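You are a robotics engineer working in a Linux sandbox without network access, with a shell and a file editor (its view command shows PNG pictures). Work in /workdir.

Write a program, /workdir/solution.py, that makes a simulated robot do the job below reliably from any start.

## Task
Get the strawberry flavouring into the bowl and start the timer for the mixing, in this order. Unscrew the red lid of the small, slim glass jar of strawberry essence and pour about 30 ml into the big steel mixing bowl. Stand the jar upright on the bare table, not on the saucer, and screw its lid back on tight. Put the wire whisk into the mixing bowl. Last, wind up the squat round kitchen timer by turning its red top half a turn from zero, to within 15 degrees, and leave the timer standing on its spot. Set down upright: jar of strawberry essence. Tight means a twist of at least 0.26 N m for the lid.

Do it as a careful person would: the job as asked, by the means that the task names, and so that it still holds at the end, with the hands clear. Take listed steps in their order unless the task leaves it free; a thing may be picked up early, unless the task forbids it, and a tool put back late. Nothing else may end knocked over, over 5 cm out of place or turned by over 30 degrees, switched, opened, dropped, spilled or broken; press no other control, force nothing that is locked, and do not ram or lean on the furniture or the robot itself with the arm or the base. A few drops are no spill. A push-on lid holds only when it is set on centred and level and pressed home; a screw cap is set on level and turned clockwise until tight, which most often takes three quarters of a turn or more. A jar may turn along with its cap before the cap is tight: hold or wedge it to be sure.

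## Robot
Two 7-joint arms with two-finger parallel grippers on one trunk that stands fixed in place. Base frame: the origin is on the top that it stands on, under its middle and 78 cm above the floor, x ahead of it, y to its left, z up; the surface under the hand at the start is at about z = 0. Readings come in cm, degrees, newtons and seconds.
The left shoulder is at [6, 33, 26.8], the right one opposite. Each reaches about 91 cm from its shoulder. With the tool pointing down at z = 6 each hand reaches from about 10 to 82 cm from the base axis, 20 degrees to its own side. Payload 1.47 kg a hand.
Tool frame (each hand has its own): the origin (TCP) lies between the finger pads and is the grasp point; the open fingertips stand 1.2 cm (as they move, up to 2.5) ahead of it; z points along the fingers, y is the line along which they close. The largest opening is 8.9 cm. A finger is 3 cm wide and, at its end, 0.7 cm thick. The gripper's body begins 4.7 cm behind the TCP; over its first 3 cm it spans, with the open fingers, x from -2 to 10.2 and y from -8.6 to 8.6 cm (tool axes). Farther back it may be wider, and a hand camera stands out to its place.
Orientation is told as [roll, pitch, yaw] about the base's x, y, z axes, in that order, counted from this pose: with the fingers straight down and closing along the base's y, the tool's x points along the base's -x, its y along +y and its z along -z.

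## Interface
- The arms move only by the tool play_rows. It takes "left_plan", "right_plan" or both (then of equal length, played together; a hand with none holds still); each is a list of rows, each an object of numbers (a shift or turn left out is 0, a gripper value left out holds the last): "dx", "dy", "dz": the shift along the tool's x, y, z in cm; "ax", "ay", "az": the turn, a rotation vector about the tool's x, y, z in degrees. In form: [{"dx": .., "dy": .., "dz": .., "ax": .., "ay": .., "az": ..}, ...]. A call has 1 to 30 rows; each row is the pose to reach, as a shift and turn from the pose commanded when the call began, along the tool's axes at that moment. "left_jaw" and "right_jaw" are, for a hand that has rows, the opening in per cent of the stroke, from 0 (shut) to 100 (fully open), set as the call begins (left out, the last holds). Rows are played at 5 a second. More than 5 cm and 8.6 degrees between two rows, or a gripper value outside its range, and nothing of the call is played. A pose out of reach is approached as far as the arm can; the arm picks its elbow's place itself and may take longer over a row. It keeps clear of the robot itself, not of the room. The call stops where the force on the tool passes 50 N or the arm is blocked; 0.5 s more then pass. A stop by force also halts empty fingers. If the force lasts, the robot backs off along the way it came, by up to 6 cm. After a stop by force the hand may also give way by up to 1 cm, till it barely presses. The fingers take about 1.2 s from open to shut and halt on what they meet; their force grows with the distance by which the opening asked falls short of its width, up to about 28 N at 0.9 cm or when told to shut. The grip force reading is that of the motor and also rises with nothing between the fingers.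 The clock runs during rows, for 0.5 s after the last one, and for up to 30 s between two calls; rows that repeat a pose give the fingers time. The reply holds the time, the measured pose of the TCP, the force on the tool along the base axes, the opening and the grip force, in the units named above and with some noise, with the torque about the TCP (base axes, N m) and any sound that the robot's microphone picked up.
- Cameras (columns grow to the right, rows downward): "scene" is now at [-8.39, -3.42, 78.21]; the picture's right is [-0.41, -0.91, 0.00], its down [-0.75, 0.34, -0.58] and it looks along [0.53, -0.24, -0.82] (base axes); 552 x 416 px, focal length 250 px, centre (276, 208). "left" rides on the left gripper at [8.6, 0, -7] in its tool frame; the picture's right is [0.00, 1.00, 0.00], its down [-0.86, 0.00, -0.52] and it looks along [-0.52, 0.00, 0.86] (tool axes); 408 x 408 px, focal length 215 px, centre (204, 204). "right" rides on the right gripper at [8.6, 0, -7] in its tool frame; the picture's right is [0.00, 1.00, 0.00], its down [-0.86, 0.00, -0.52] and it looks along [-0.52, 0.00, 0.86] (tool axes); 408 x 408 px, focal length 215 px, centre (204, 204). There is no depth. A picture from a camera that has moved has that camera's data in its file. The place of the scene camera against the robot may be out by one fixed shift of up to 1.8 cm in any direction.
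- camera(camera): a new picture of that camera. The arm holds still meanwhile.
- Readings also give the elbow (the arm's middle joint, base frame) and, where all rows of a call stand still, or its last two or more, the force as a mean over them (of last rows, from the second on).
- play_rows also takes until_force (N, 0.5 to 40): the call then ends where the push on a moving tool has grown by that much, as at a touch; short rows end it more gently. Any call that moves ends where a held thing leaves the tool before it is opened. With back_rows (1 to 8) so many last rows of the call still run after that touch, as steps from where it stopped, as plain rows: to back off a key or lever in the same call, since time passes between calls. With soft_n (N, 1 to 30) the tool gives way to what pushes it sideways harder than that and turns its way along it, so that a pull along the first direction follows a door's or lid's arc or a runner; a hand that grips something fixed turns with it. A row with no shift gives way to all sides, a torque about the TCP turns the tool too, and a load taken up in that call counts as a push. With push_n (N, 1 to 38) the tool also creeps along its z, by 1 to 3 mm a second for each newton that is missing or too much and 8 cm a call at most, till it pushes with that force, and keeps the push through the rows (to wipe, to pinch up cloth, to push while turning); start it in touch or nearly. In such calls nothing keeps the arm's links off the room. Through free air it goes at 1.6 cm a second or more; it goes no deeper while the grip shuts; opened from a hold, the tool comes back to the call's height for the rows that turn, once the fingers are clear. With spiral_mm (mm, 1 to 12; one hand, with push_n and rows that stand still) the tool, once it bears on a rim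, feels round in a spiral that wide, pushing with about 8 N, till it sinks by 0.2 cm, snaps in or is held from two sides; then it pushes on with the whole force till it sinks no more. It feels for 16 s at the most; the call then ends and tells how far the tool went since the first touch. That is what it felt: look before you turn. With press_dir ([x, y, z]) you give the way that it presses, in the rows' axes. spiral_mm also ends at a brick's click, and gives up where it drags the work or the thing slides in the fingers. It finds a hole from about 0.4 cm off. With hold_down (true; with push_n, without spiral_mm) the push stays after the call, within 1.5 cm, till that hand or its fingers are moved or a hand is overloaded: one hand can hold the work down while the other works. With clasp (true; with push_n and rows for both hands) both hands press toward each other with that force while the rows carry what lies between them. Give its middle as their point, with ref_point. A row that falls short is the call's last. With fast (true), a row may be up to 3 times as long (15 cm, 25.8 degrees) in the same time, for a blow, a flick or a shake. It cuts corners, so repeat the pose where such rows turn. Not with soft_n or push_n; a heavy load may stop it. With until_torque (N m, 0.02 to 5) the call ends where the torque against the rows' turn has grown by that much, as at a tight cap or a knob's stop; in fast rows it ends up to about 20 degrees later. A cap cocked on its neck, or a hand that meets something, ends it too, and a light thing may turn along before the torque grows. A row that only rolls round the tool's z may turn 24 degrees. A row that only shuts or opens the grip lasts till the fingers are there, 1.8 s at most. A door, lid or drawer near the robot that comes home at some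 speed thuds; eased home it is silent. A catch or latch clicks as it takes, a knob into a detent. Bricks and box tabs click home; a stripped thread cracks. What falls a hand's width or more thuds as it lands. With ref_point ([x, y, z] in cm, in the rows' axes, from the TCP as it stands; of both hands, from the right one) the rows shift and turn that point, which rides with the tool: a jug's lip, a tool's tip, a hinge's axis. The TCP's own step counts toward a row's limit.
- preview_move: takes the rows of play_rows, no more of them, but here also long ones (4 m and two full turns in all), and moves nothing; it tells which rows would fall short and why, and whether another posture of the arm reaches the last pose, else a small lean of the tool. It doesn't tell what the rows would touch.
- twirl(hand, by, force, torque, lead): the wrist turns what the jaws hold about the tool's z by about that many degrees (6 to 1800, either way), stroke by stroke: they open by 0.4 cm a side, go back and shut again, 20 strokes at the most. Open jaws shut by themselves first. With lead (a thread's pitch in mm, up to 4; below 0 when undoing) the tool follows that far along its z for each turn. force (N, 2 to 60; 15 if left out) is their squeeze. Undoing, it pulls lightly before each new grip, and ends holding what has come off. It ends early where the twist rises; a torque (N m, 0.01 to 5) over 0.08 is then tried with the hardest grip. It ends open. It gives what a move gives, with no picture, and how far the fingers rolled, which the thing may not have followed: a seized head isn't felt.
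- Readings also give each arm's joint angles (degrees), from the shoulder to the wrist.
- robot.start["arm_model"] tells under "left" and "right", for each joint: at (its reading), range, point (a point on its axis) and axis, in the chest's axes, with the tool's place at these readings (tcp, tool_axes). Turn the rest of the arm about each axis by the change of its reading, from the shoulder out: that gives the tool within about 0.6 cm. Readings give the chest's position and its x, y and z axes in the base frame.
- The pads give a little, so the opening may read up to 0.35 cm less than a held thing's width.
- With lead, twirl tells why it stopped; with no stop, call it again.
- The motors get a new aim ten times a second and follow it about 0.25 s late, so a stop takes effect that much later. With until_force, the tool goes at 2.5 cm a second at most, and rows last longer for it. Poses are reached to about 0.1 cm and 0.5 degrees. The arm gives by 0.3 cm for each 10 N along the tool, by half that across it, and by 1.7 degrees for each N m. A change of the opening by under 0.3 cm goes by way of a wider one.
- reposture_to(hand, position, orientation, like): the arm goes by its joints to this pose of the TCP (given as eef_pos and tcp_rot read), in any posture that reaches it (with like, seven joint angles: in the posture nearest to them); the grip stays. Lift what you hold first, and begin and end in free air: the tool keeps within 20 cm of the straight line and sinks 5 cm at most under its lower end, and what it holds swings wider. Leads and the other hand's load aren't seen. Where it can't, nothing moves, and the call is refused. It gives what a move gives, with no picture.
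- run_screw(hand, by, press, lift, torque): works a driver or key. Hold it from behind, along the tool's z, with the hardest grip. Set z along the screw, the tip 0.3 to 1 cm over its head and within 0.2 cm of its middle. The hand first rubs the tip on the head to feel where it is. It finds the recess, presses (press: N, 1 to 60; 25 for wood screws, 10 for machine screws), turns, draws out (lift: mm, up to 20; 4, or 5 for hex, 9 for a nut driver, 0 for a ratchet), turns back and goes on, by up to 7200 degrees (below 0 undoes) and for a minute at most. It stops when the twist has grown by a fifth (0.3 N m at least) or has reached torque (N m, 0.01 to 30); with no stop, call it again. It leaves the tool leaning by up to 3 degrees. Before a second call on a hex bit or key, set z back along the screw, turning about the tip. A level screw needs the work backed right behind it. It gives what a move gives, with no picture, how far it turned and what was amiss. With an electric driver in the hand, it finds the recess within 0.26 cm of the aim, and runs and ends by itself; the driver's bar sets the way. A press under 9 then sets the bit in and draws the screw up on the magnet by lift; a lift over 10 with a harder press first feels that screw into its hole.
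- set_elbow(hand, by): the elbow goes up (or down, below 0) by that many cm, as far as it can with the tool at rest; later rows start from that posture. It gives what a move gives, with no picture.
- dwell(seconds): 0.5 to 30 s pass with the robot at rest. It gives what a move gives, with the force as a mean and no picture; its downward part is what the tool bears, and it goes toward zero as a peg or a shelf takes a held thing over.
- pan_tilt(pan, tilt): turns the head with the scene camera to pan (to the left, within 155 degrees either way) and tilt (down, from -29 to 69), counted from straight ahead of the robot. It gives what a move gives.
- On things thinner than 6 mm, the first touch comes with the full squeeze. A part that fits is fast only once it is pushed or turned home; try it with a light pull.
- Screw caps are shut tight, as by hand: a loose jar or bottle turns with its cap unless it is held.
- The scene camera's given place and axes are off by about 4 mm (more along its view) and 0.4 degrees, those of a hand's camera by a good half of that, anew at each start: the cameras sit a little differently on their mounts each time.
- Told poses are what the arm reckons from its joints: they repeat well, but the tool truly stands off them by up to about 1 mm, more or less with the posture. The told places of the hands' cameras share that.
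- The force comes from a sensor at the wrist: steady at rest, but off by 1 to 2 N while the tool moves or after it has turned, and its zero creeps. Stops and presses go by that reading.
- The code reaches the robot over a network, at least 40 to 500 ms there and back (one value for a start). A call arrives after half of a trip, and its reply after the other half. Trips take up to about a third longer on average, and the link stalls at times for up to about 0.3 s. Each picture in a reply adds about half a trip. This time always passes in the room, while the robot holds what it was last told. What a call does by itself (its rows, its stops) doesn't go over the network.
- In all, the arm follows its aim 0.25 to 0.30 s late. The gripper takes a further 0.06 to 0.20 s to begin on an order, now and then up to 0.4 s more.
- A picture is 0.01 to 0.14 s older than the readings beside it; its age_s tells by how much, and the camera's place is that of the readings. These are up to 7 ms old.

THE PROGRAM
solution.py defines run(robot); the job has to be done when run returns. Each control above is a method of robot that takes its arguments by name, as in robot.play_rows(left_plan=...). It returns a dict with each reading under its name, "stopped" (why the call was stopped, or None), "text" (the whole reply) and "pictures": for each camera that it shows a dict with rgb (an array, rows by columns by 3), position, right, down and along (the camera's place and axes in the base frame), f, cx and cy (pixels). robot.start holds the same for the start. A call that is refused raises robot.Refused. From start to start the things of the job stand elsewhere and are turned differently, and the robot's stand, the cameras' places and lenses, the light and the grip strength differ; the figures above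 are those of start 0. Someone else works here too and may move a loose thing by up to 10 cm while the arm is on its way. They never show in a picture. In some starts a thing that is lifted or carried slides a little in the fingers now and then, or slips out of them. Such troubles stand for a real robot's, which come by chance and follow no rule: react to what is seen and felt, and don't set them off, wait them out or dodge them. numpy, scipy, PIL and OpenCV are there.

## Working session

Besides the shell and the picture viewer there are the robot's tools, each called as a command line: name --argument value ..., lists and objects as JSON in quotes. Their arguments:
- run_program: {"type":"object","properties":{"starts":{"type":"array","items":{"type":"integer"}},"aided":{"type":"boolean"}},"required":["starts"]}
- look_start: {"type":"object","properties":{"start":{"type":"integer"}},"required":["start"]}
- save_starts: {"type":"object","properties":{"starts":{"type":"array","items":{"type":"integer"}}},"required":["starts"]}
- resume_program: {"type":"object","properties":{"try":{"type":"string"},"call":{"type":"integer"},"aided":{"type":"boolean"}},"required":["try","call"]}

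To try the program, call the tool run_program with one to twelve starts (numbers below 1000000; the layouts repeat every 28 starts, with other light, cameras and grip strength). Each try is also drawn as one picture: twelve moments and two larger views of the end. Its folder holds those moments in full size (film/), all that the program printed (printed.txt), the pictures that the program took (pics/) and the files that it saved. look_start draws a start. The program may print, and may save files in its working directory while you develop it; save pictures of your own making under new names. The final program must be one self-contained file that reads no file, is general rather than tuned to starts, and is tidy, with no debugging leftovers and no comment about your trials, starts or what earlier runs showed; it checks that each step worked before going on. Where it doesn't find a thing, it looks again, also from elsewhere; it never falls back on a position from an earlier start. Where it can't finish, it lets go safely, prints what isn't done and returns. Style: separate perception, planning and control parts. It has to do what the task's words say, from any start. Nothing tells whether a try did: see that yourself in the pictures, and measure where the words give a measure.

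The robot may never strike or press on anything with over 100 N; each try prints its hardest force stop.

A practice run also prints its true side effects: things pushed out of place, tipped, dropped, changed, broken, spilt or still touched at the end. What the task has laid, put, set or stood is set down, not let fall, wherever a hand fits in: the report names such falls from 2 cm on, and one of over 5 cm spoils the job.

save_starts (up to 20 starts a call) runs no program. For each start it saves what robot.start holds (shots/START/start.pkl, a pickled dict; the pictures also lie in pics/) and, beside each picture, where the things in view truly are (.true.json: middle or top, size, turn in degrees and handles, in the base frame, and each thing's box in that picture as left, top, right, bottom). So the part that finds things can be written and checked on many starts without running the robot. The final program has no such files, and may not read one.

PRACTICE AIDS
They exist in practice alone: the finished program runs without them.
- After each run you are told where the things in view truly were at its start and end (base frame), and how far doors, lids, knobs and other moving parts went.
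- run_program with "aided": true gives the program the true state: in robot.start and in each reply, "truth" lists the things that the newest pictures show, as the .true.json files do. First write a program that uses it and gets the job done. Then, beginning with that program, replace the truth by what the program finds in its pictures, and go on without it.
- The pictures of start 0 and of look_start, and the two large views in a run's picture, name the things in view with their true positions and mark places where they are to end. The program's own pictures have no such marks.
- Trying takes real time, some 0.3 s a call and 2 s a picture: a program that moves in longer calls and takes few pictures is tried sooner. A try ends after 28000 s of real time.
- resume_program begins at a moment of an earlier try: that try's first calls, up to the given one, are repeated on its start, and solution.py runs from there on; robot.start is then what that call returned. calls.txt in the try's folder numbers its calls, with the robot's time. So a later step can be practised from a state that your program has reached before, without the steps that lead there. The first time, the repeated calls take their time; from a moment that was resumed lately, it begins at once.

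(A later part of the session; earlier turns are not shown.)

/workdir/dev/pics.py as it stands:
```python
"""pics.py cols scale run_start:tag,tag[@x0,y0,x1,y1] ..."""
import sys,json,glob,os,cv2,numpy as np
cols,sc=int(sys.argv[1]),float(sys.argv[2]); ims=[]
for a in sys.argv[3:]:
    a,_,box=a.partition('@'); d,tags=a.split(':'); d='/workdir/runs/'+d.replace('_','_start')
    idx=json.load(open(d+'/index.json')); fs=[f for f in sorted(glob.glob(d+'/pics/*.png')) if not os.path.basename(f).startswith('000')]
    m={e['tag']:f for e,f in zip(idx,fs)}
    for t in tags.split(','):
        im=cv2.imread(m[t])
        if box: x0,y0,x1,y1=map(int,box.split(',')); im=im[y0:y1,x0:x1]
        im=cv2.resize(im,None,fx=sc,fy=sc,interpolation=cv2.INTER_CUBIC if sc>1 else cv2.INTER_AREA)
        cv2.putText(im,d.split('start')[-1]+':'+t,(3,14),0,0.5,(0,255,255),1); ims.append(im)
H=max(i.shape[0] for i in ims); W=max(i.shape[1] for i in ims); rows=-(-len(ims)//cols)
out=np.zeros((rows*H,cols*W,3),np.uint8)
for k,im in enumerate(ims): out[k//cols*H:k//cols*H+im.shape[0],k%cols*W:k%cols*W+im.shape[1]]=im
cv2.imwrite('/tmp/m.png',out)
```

```bash
cd /workdir && wc -l dev/src/*.py && cat dev/src/70_job.py
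```

```text
   12 dev/src/00_head.py
    7 dev/src/01_dev.py
   15 dev/src/05_things.py
   97 dev/src/10_geometry.py
  139 dev/src/20_body.py
  316 dev/src/30_view.py
   81 dev/src/40_table.py
  253 dev/src/50_plan.py
  192 dev/src/60_arm.py
  516 dev/src/70_job.py
 1628 total

# ---------------------------------------------------------------- control: the job

STATIONS = [                          # where the hands look from
    {"left": ((22, 20, 38), downward(0)), "right": ((22, -20, 38), downward(0))},
    {"left": ((52, 14, 38), sideways(-10, 82)), "right": ((54, -18, 38), sideways(10, 82))},
    {"left": ((58, 20, 38), sideways(0, 68)), "right": ((44, -24, 38), sideways(50, 80))},
    {"left": ((36, 16, 38), downward(90)), "right": ((36, -16, 38), downward(-90))},
]
RINGS = {"jar": LID_RINGS, "lid": LID_RINGS, "timer": TIMER_RINGS}
ATTEMPTS = 5
SNUG, TIGHT_ENOUGH, TIGHT = 0.16, 0.3, 0.42     # twists on the lid
WINDING, WINDING_PUSH = 182.5, 12.0             # the push keeps the timer's base from turning along


class Job:
    """The left hand holds the jar and pours, the right one turns the lid; either takes the whisk and the timer."""

    def __init__(self, robot):
        self.rig, self.table = Rig(robot), Table()
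        self.arms = self.rig.arms
        self.holder, self.turner = self.arms["left"], self.arms["right"]
        self.linkages = {hand: arm.linkage for hand, arm in self.arms.items()}
        self.hold = self.roll = self.neck = None

    def insist(self, name, step):
        """Repeats a step that gives nothing, or loses its thing, until it has worked."""
        for _ in range(ATTEMPTS):
            try:
                result = step()
                if result:
                    return result
            except Lost as loss:
                note("LOST", loss)  # DEV
                if not self.search(name):
                    raise Trouble(f"the {name} is not to be seen") from loss
        raise Trouble(f"{ATTEMPTS} attempts with the {name} did not work out")

    def give_up(self):
        """Sets down what the hands hold and takes them away."""
        steps = [self.turner.let_go, self.turner.park, self.holder.let_go]
        if self.holder.load and self.neck is not None and self.holder.aim.p[2] > BOWL_HEIGHT:
            steps.insert(2, self.lower_jar)
        for step in steps:
            with contextlib.suppress(Trouble):
                step()

    # ------------------------------------------------ looking

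    def look_from(self, station):
        """Views from the head and from the free hands, as far as these can get to the station."""
        free = [arm for arm in self.arms.values() if not arm.load]
        for arm in free:
            place, R = station[arm.hand]
            with contextlib.suppress(Trouble):
                arm.fly(Pose(np.array(place, float), R))
        return [self.rig.look(camera) for camera in [arm.hand for arm in free] + ["scene"] * (station is STATIONS[0])]

    def survey(self):
        """Finds all things, from as many stations as it takes."""
        views = self.look_from(STATIONS[0])
        for station in STATIONS[1:]:
            views += self.look_from(station)
            for name in self.table.missing():
                self.table.spot(name, views, anywhere=True)
            if not self.table.missing():
                robot = [post(linkage.shoulder, 8, 0) for linkage in self.linkages.values()] + [post((0, 0), 6, 0)]
                self.table.clutter = find_clutter(views, np.vstack([self.table.posts(), robot]))
                return
        raise Trouble("not found: " + ", ".join(self.table.missing()))

    def search(self, name):
        """Looks all over the table for a thing that is not where it was, and tells whether it was seen."""
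        for arm in self.arms.values():
            if not arm.load:
                arm.park()
        views = self.look_from(STATIONS[0])
        for station in STATIONS[1:]:
            views += self.look_from(station)
            if self.table.spot(name, views, anywhere=True):
                return True
        return False

    def sight(self, arm, name):
        """The middle of a red top as the hand's camera sees it, or None."""
        view = arm.look()
        top = fit_red_top(view, getattr(self.table, name), RINGS[name])
        if top is None:
            rough = self.table.find(name, [view], getattr(self.table, name))
            if rough is not None:
                top = fit_red_top(view, at(rough, getattr(self.table, name)[2]), RINGS[name])
        return top

    def close_in(self, arm, name, roll, yaw, height, opening):
        """Lowers the open hand round a red top, and tells whether that was where the roll was planned for."""
        planned, sightings = getattr(self.table, name), {}
        above, span = at(planned, HOVER_HEIGHT), min(roll.first - roll.last, 90)
        arm.fly(Pose(above, downward(roll.first)), roll.posture, opening)
        for share in (0, 1, 0.5):
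            if len(sightings) < 2:
                arm.swivel(roll.first - share * span, above)
                if (seen := self.sight(arm, name)) is not None:
                    sightings[arm.yaw] = seen
        if len(sightings) < 2:
            raise Lost(f"the {name} is not where it was")
        top, bias = without_bias(list(sightings.values()), list(sightings))
        note("centred", name, top, bias)  # DEV
        self.table.put(name, top if norm(bias) < 1.0 else seen)
        if norm(bias) > 1.0 or gap(top, planned) > 1.5:
            return False
        arm.swivel(yaw, top + (height + 3) * UP)
        seen = self.sight(arm, name)
        if seen is not None: note("residual", float(gap(seen, top + turn(yaw * UP) @ bias)))  # DEV
        if seen is not None and gap(seen, top + turn(yaw * UP) @ bias) < 0.5:
            if not arm.attempt(Pose(top + height * UP, downward(yaw)), step=0.5, rest=2, until_force=6):
                return True
        arm.hover()
        return False

    def locate_bowl(self, *arms):
        """Finds the bowl anew from these hands and the head, and tells how far it is from its last place."""
        before = self.table.bowl
        views = [self.rig.look(camera) for camera in [arm.hand for arm in arms] + ["scene"]]
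        if not (self.table.spot("bowl", views) or self.table.spot("bowl", views, anywhere=True) or self.search("bowl")):
            raise Trouble("the bowl is not to be seen")
        return gap(before, self.table.bowl)

    # ------------------------------------------------ holding the jar

    def find_hold(self):
        self.hold = plan_hold(self.table, self.holder.linkage, self.turner.linkage)
        if self.hold is None:
            raise Trouble("no bare spot with room to hold the jar")

    def move_jar(self):
        """Takes the jar by its lid to a bare spot where it can be held from the side."""
        table = self.table
        for arm in (self.turner, self.holder):
            roll = plan_lid_roll(table, "jar", arm.linkage, parked_balls(arm.other.linkage))
            if roll and gap(table.jar, arm.linkage.shoulder) > 21:
                break
        else:
            raise Trouble("no room to take the jar by its lid")
        arm.other.park()
        reached = self.close_in(arm, "jar", roll, roll.last, LID_GRIP - 0.2, LID_OPENING + 1)
        table.refresh([arm.look(), self.rig.look("scene")], "saucer", "timer", "bowl")
        if not reached:
            return False
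        self.find_hold()
        carried = arm.grip(2 * LID_RADIUS)
        if carried:
            way = carrying_way(table.jar, self.hold.spot, table.posts("jar")) + (CAPPED_HEIGHT + LID_GRIP) * UP
            arm.move(*[Pose(place, arm.aim.R) for place in way], step=1.2, rest=1)
            carried = arm.feel_down(arm.aim.p[2] - CAPPED_HEIGHT + 0.2) and arm.holds(2 * LID_RADIUS)
            table.put("jar", self.hold.spot)
        arm.set_fingers(LID_OPENING + 1)
        arm.hover()
        return carried

    def hold_jar(self):
        """Takes the shut jar by its body."""
        arm, (spot, bearing, posture) = self.holder, self.hold
        back = holding_pose(spot, bearing, HOLD_BACK)
        self.turner.park()
        arm.fly(shifted(back, HOVER_HEIGHT * UP), posture, JAR_OPENING)
        for height in (9.0, 0.0):
            stopped = arm.attempt(shifted(back, height * UP), rest=1, until_force=None if height else 8)
            seen = self.sight(arm, "jar")
            if stopped or seen is None or gap(seen, spot) > 1.2:
                break
        else:
            if self.clasp_jar():
                return True
        self.release_jar()
        if seen is not None:
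            self.table.put("jar", seen)
        return False

    def clasp_jar(self):
        stopped = self.holder.attempt(holding_pose(self.hold.spot, self.hold.bearing), step=0.5, rest=2, until_force=8)
        return not stopped and self.holder.grip(2 * JAR_RADIUS)

    def release_jar(self):
        """Opens the holding hand, and draws it back from the jar and up."""
        arm, back = self.holder, holding_pose(self.hold.spot, self.hold.bearing, HOLD_BACK)
        arm.set_fingers(JAR_OPENING)
        arm.move(Pose(at(back.p, arm.aim.p[2]), back.R), step=1.0)
        arm.move(shifted(back, HOVER_HEIGHT * UP))

    def regrip_jar(self):
        """Lets the open jar stand by itself and takes it anew, so that it is upright and at its place in the hand."""
        for _ in range(3):
            self.holder.set_fingers(JAR_OPENING)
            if not self.clasp_jar():
                raise Trouble("the open jar does not stand between the fingers")
            mouth = fit_neck(self.holder.look(), self.neck, self.hold.spot)
            self.table.put("jar", self.hold.spot if mouth is None else mouth)
            if gap(self.table.jar, self.hold.spot) < 0.8:
                return
            self.hold = self.hold._replace(spot=at(mouth, 0.0))

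    def lower_jar(self):
        """Takes the held jar to its spot and sinks until it stands, however far it may have slid."""
        arm, pose = self.holder, holding_pose(self.hold.spot, self.hold.bearing)
        arm.move(shifted(pose, JAR_LIFT * UP), shifted(pose, 6 * UP), step=2, angle=4, rest=2)
        if not arm.feel_down(7.0):
            raise Trouble("the jar did not meet the table")
        note("stood", arm.pose.p - pose.p)  # DEV

    # ------------------------------------------------ the lid

    def lid_is_on(self):
        """Whether the holding hand sees the lid down over the neck. Fingers on it hide its top and foot alike."""
        view = self.holder.look()
        foot, top = (lid_share(view, self.table.jar, JAR_HEIGHT + dz) for dz in (-0.6, 0.25))
        note("lid on", foot, top)  # DEV
        return top > 0.1 and foot > 0.5 * top

    def plan_turning(self):
        self.roll = plan_lid_roll(self.table, "jar", self.turner.linkage, self.holder.balls())
        if self.roll is None:
            raise Trouble("no room to turn the lid")
        return self.roll

    def reach_lid(self):
        roll = self.plan_turning()
        return self.close_in(self.turner, "jar", roll, roll.last, LID_GRIP, LID_OPENING)

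    def regrip_lid(self, point, yaw):
        arm = self.turner
        arm.set_fingers(LID_OPENING)
        arm.swivel(yaw, point)
        if not arm.grip(2 * LID_RADIUS):
            raise Trouble(f"the fingers shut to {arm.opening:.1f} cm instead of on the lid")

    def unscrew(self):
        """Turns the lid stroke by stroke, until a light pull finds it free, and lifts it off."""
        arm, (first, last, _), point = self.turner, self.roll, self.table.jar + LID_GRIP * UP
        for turned in np.arange(first - last, 900, first - last):
            self.regrip_lid(point, last)
            stroke = rolling(point, last, first, 5, THREAD_PITCH)
            if arm.play(stroke + stroke[-1:] * 2):
                raise Trouble("the lid would not turn")
            point, slack = stroke[-1].p, arm.force[2]
            if turned > 180:
                arm.move(shifted(stroke[-1], 0.4 * UP), step=0.15, rest=3)
                note("pull", float(turned), float(arm.force[2] - slack))  # DEV
                if arm.force[2] > slack - 2.5 and not arm.attempt(shifted(stroke[-1], 2 * UP), step=0.3, until_force=8):
                    arm.move(shifted(stroke[-1], LID_LIFT * UP), step=1.0)
                    return
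                arm.move(stroke[-1])
        raise Trouble("the lid does not come off")

    def lay_lid(self):
        arm = self.turner
        way = plan_lid_spot(self.table, arm.linkage, arm.aim, arm.joints, self.holder.balls())
        if way is None:
            raise Trouble("no free spot for the lid")
        spot, R = way[-1]
        arm.move(*way, Pose(at(spot, LID_HEIGHT + LID_GRIP + 2.5), R), step=1.5, rest=1)
        arm.feel_down(3.0)
        arm.set_fingers(LID_OPENING + 1)
        self.table.put("lid", spot)

    def take_lid_off(self):
        """Unscrews the lid and lays it aside. One that has fallen is looked for when it is needed."""
        self.insist("jar", self.reach_lid)
        with contextlib.suppress(Slipped):
            self.unscrew()
            self.lay_lid()
        self.turner.hover()
        return not self.lid_is_on()

    def take_lid(self):
        """Picks the lid up, with the hand turned as nearly as it can be as it will be over the jar."""
        arm, goal = self.turner, self.plan_turning()
        if self.table.lid is None:
            raise Lost("the lid has fallen")
        roll = plan_lid_roll(self.table, "lid", arm.linkage, self.holder.balls())
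        if roll is None:
            raise Trouble("no room to pick up the lid")
        if not self.close_in(arm, "lid", roll, np.clip(goal.first, roll.last, roll.first), LID_GRIP, LID_OPENING + 1):
            return False
        if arm.grip(2 * LID_RADIUS):
            self.table.lid = None
            return True
        arm.let_go()
        return False

    def seat_lid(self):
        """Carries the lid to the jar and feels it down over the neck."""
        arm, seat = self.turner, self.table.jar + (LOOSE_LID + LID_GRIP) * UP
        yaw = np.clip(arm.yaw, self.roll.last, self.roll.first)
        arm.move(*sweeping(at(arm.aim.p, seat[2] + LID_LIFT), arm.yaw, seat + LID_LIFT * UP, yaw), step=1.5)
        for width in (0.4, 0.7, 1.0):
            arm.move(Pose(seat + 2.6 * UP, downward(yaw)), step=1.0, rest=2)
            arm.feel_down(3.2, 4.0)
            note("seat", arm.pose.p - seat)  # DEV
            if arm.pose.p[2] > seat[2] + 0.3:
                arm.feel_round(width)
                note("spiral", arm.pose.p - seat)  # DEV
            proud = arm.pose.p[2] - seat[2]
            if proud < 0.3 or proud < 0.8 and self.lid_is_on():
                arm.set_fingers(LID_OPENING + 1)
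                return
        arm.move(Pose(seat + LID_LIFT * UP, downward(yaw)))
        self.lay_lid()

    def set_lid_on(self):
        self.insist("lid", self.take_lid)
        with contextlib.suppress(Slipped):
            self.seat_lid()
        self.turner.hover()
        if self.lid_is_on():
            return True
        self.regrip_jar()
        return False

    def tighten(self, point):
        """Turns the snug lid on in small steps, and tells the greatest twist that it took."""
        arm, twist = self.turner, 0.0
        self.regrip_lid(point, self.roll.first)
        slack = arm.twist
        for pose in rolling(point, self.roll.first, self.roll.last, 3):
            if twist < TIGHT:
                arm.move(pose, rest=1)
                twist = max(twist, arm.twist - slack)
        note("tight", float(twist))  # DEV
        return twist

    def screw(self):
        """Screws the loose lid on, and tells whether it got tight. One that binds early is cocked."""
        arm, (first, last, _), turned = self.turner, self.roll, 0.0
        while turned < 720:
            point = self.table.jar + UP * (LID_GRIP + LOOSE_LID - THREAD_PITCH * turned / 360)
            self.regrip_lid(point, first)
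            bound = arm.play(rolling(point - 0.12 * UP, first, last, 4, THREAD_PITCH), until_torque=SNUG)
            turned += max(first - arm.yaw, 20.0)
            note("screw", float(turned), bool(bound))  # DEV
            if bound and turned < 120:
                return False
            if bound and self.tighten(point) > TIGHT_ENOUGH:
                return True
        return False

    def screw_lid_on(self):
        if not self.set_lid_on():
            return False
        self.insist("jar", self.reach_lid)
        tight = self.screw()
        self.turner.set_fingers(LID_OPENING)
        self.turner.hover()
        if not tight:
            self.insist("jar", self.take_lid_off)
        return tight

    # ------------------------------------------------ the essence

    def open_jar(self):
        self.insist("jar", lambda: self.move_jar() and self.hold_jar())
        self.insist("jar", self.take_lid_off)
        self.neck = neck_patterns(self.holder.look(), at(self.table.jar, JAR_HEIGHT)[None])[0]

    def lift_jar(self):
        """Lifts the open jar, and tells whether its body is still in the fingers."""
        arm, raised = self.holder, shifted(holding_pose(self.hold.spot, self.hold.bearing), JAR_LIFT * UP)
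        with contextlib.suppress(Slipped):
            if not arm.attempt(raised, step=1.0, rest=1) and arm.holds(2 * JAR_RADIUS):
                return True
            arm.feel_down(JAR_LIFT + 1)
        self.regrip_jar()
        return False

    def tip_jar(self):
        """Pours, once the bowl is seen under the jar, and tells whether the essence is seen in the bowl."""
        arm, bowl = self.holder, self.table.bowl
        bearing = plan_pour(self.table, arm.linkage, arm.aim, arm.joints, self.turner.balls())
        if bearing is None:
            raise Trouble("the bowl is out of reach for pouring")
        arm.move(*pouring_poses(bowl, bearing, [0]), step=2, angle=4, rest=3)
        if self.locate_bowl(arm, self.turner) > 2.0:
            return False
        note("puddle before", puddle_share(self.rig.look("right"), self.table.bowl))  # DEV
        tilts = [*range(5, 70, 5), *np.linspace(70, POUR_TILT, 16)]
        stopped = arm.play(pouring_poses(bowl, bearing, tilts))
        if not stopped:
            self.rig.call("dwell", seconds=5.0)
        arm.move(*pouring_poses(bowl, bearing, (70, 50, 25, 0) if not stopped else [0]), step=2, angle=6, rest=10)
        share = puddle_share(self.rig.look(self.turner.hand), self.table.bowl)
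        note("puddle", share)  # DEV
        return not stopped and share > 0.2

    def pour(self):
        self.turner.fly(watching_pose(self.turner.linkage, self.table.bowl))
        self.locate_bowl(self.turner)
        self.insist("jar", self.lift_jar)
        try:
            if not any(self.tip_jar() for _ in range(3)):
                raise Trouble("no essence is seen in the bowl")
        except Slipped as slip:
            raise Trouble("the open jar fell out of the hand") from slip

    def stand_jar(self):
        table = self.table
        table.refresh([self.rig.look(camera) for camera in (self.turner.hand, "scene")], "timer")
        if holding_room(self.hold.spot, self.hold.bearing, table.posts("jar")) < 0.3:
            self.find_hold()
        with contextlib.suppress(Slipped):
            self.lower_jar()
        self.regrip_jar()

    def close_jar(self):
        self.insist("lid", self.screw_lid_on)
        self.turner.park()
        self.release_jar()
        if self.sight(self.holder, "jar") is None and not self.search("jar"):
            raise Trouble("the shut jar is not seen standing")

    # ------------------------------------------------ the whisk

    def take_whisk(self):
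        """Grips the whisk's handle and gives the plan for it, or None."""
        table = self.table
        plan = plan_whisk(table, self.linkages)
        if plan is None:
            raise Trouble("neither hand can take the whisk to the bowl")
        note("whisk plan", plan.hand, plan.dip, float(plan.bearing))  # DEV
        arm, planned = self.arms[plan.hand], whisk_grasp(table.whisk, plan.dip)
        arm.other.park()
        arm.fly(Pose(at(planned.p, HOVER_HEIGHT), planned.R), plan.posture)
        for height in (11.0, 6.0):
            if not table.spot("whisk", [arm.look()]):
                raise Lost("the whisk is not where it was")
            grasp = whisk_grasp(table.whisk, plan.dip)
            if gap(planned.p, grasp.p) > 3.0 or norm(rotvec(planned.R.T @ grasp.R)) > 15:
                return None
            arm.move(Pose(at(grasp.p, height), grasp.R), rest=1, opening=FULL_OPENING if height > 6 else WHISK_OPENING)
        if not arm.attempt(grasp, step=0.5, rest=1, until_force=6) and arm.grip(2 * HANDLE_RADIUS):
            return plan
        arm.set_fingers(WHISK_OPENING)
        arm.hover()
        return None

    def carry_whisk(self):
        """Takes the whisk from the table and leaves it in the bowl, its handle on the rim."""
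        table, plan = self.table, self.take_whisk()
        if plan is None:
            return False
        arm = self.arms[plan.hand]
        route = whisk_route(table.whisk, plan.dip, table.bowl, plan.bearing)
        arm.move(route[0], step=1.0)
        arm.move(*route[1:3], step=2.0, angle=4, rest=3)
        self.locate_bowl(arm)
        route = whisk_route(table.whisk, plan.dip, table.bowl, plan.bearing)
        with contextlib.suppress(Slipped):
            arm.move(*route[2:4], shifted(route[4], 4.5 * UP), step=1.5, angle=4, rest=1)
            touched = arm.feel_down(6.0, 2.0)
            note("whisk down", touched, arm.pose.p - route[4].p)  # DEV
        arm.set_fingers(3.6)
        arm.move(shifted(arm.aim, -7 * arm.aim.R[:, 2]), step=1.0)
        arm.move(shifted(arm.aim, 6 * UP), opening=FULL_OPENING, rest=2)
        table.whisk = whisk_in_bowl(table.bowl, plan.bearing)
        return shows_whisk(arm.look(), *table.whisk) or not self.search("whisk")

    def place_whisk(self):
        self.insist("whisk", self.carry_whisk)

    # ------------------------------------------------ the timer

    def reach_timer(self):
        plan = plan_timer(self.table, self.linkages)
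        if plan is None:
            raise Trouble("no room to take the timer")
        arm, roll = self.arms[plan[0]], plan[1]
        arm.other.park()
        return (arm, roll) if self.close_in(arm, "timer", roll, roll.first, TIMER_GRIP, TIMER_OPENING) else None

    def wind_timer(self):
        """Turns the top clockwise in as few strokes as there is room for, counting by the hand's measured roll."""
        arm, (first, last, _) = self.insist("timer", self.reach_timer)
        point, left = self.table.timer + TIMER_GRIP * UP, WINDING
        while left > 4:
            arm.swivel(first, point)
            if not arm.grip(2 * TIMER_RADIUS):
                raise Trouble(f"the fingers shut to {arm.opening:.1f} cm instead of on the timer")
            start = arm.yaw
            arm.press(WINDING_PUSH)
            stroke = rolling(arm.aim.p, first, start - left / math.ceil((left - 1) / (first - last)), 7.5)
            arm.play(stroke + stroke[-1:] * 2)
            arm.move(Pose(point, arm.aim.R))
            if start - arm.yaw < 2 or not arm.holds(2 * TIMER_RADIUS):
                raise Trouble("the timer's top does not turn")
            left -= start - arm.yaw
            note("wound", float(WINDING - left))  # DEV
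            arm.set_fingers(TIMER_OPENING)
        arm.hover()
        seen = self.sight(arm, "timer")
        arm.rise()
        if seen is None or gap(seen, point) > 3.0:
            raise Trouble("the timer is not seen standing on its spot")


def run(robot):
    job = Job(robot)
    steps = [("find the things", job.survey), ("unscrew the lid", job.open_jar), ("pour the essence", job.pour),
             ("stand the jar", job.stand_jar), ("screw the lid on", job.close_jar),
             ("put the whisk into the bowl", job.place_whisk), ("wind the timer", job.wind_timer)]
    for done, (_, step) in enumerate(steps):
        try:
            note("STEP", _)  # DEV
            step()
        except Trouble as trouble:
            note("TROUBLE", trouble)  # DEV
            job.give_up()
            print(f"Stopped: {trouble}. Not done: " + "; ".join(name for name, _ in steps[done:]) + ".")
            return
```

```bash
cd /workdir && rm -f /tmp/m.png && python dev/pics.py 2 1.5 018_98:208,210 018_58:174,176; ls -la /tmp/m.png
```

```text
-rw-r--r-- 1 agent agent 1768954 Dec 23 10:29 /tmp/m.png
```

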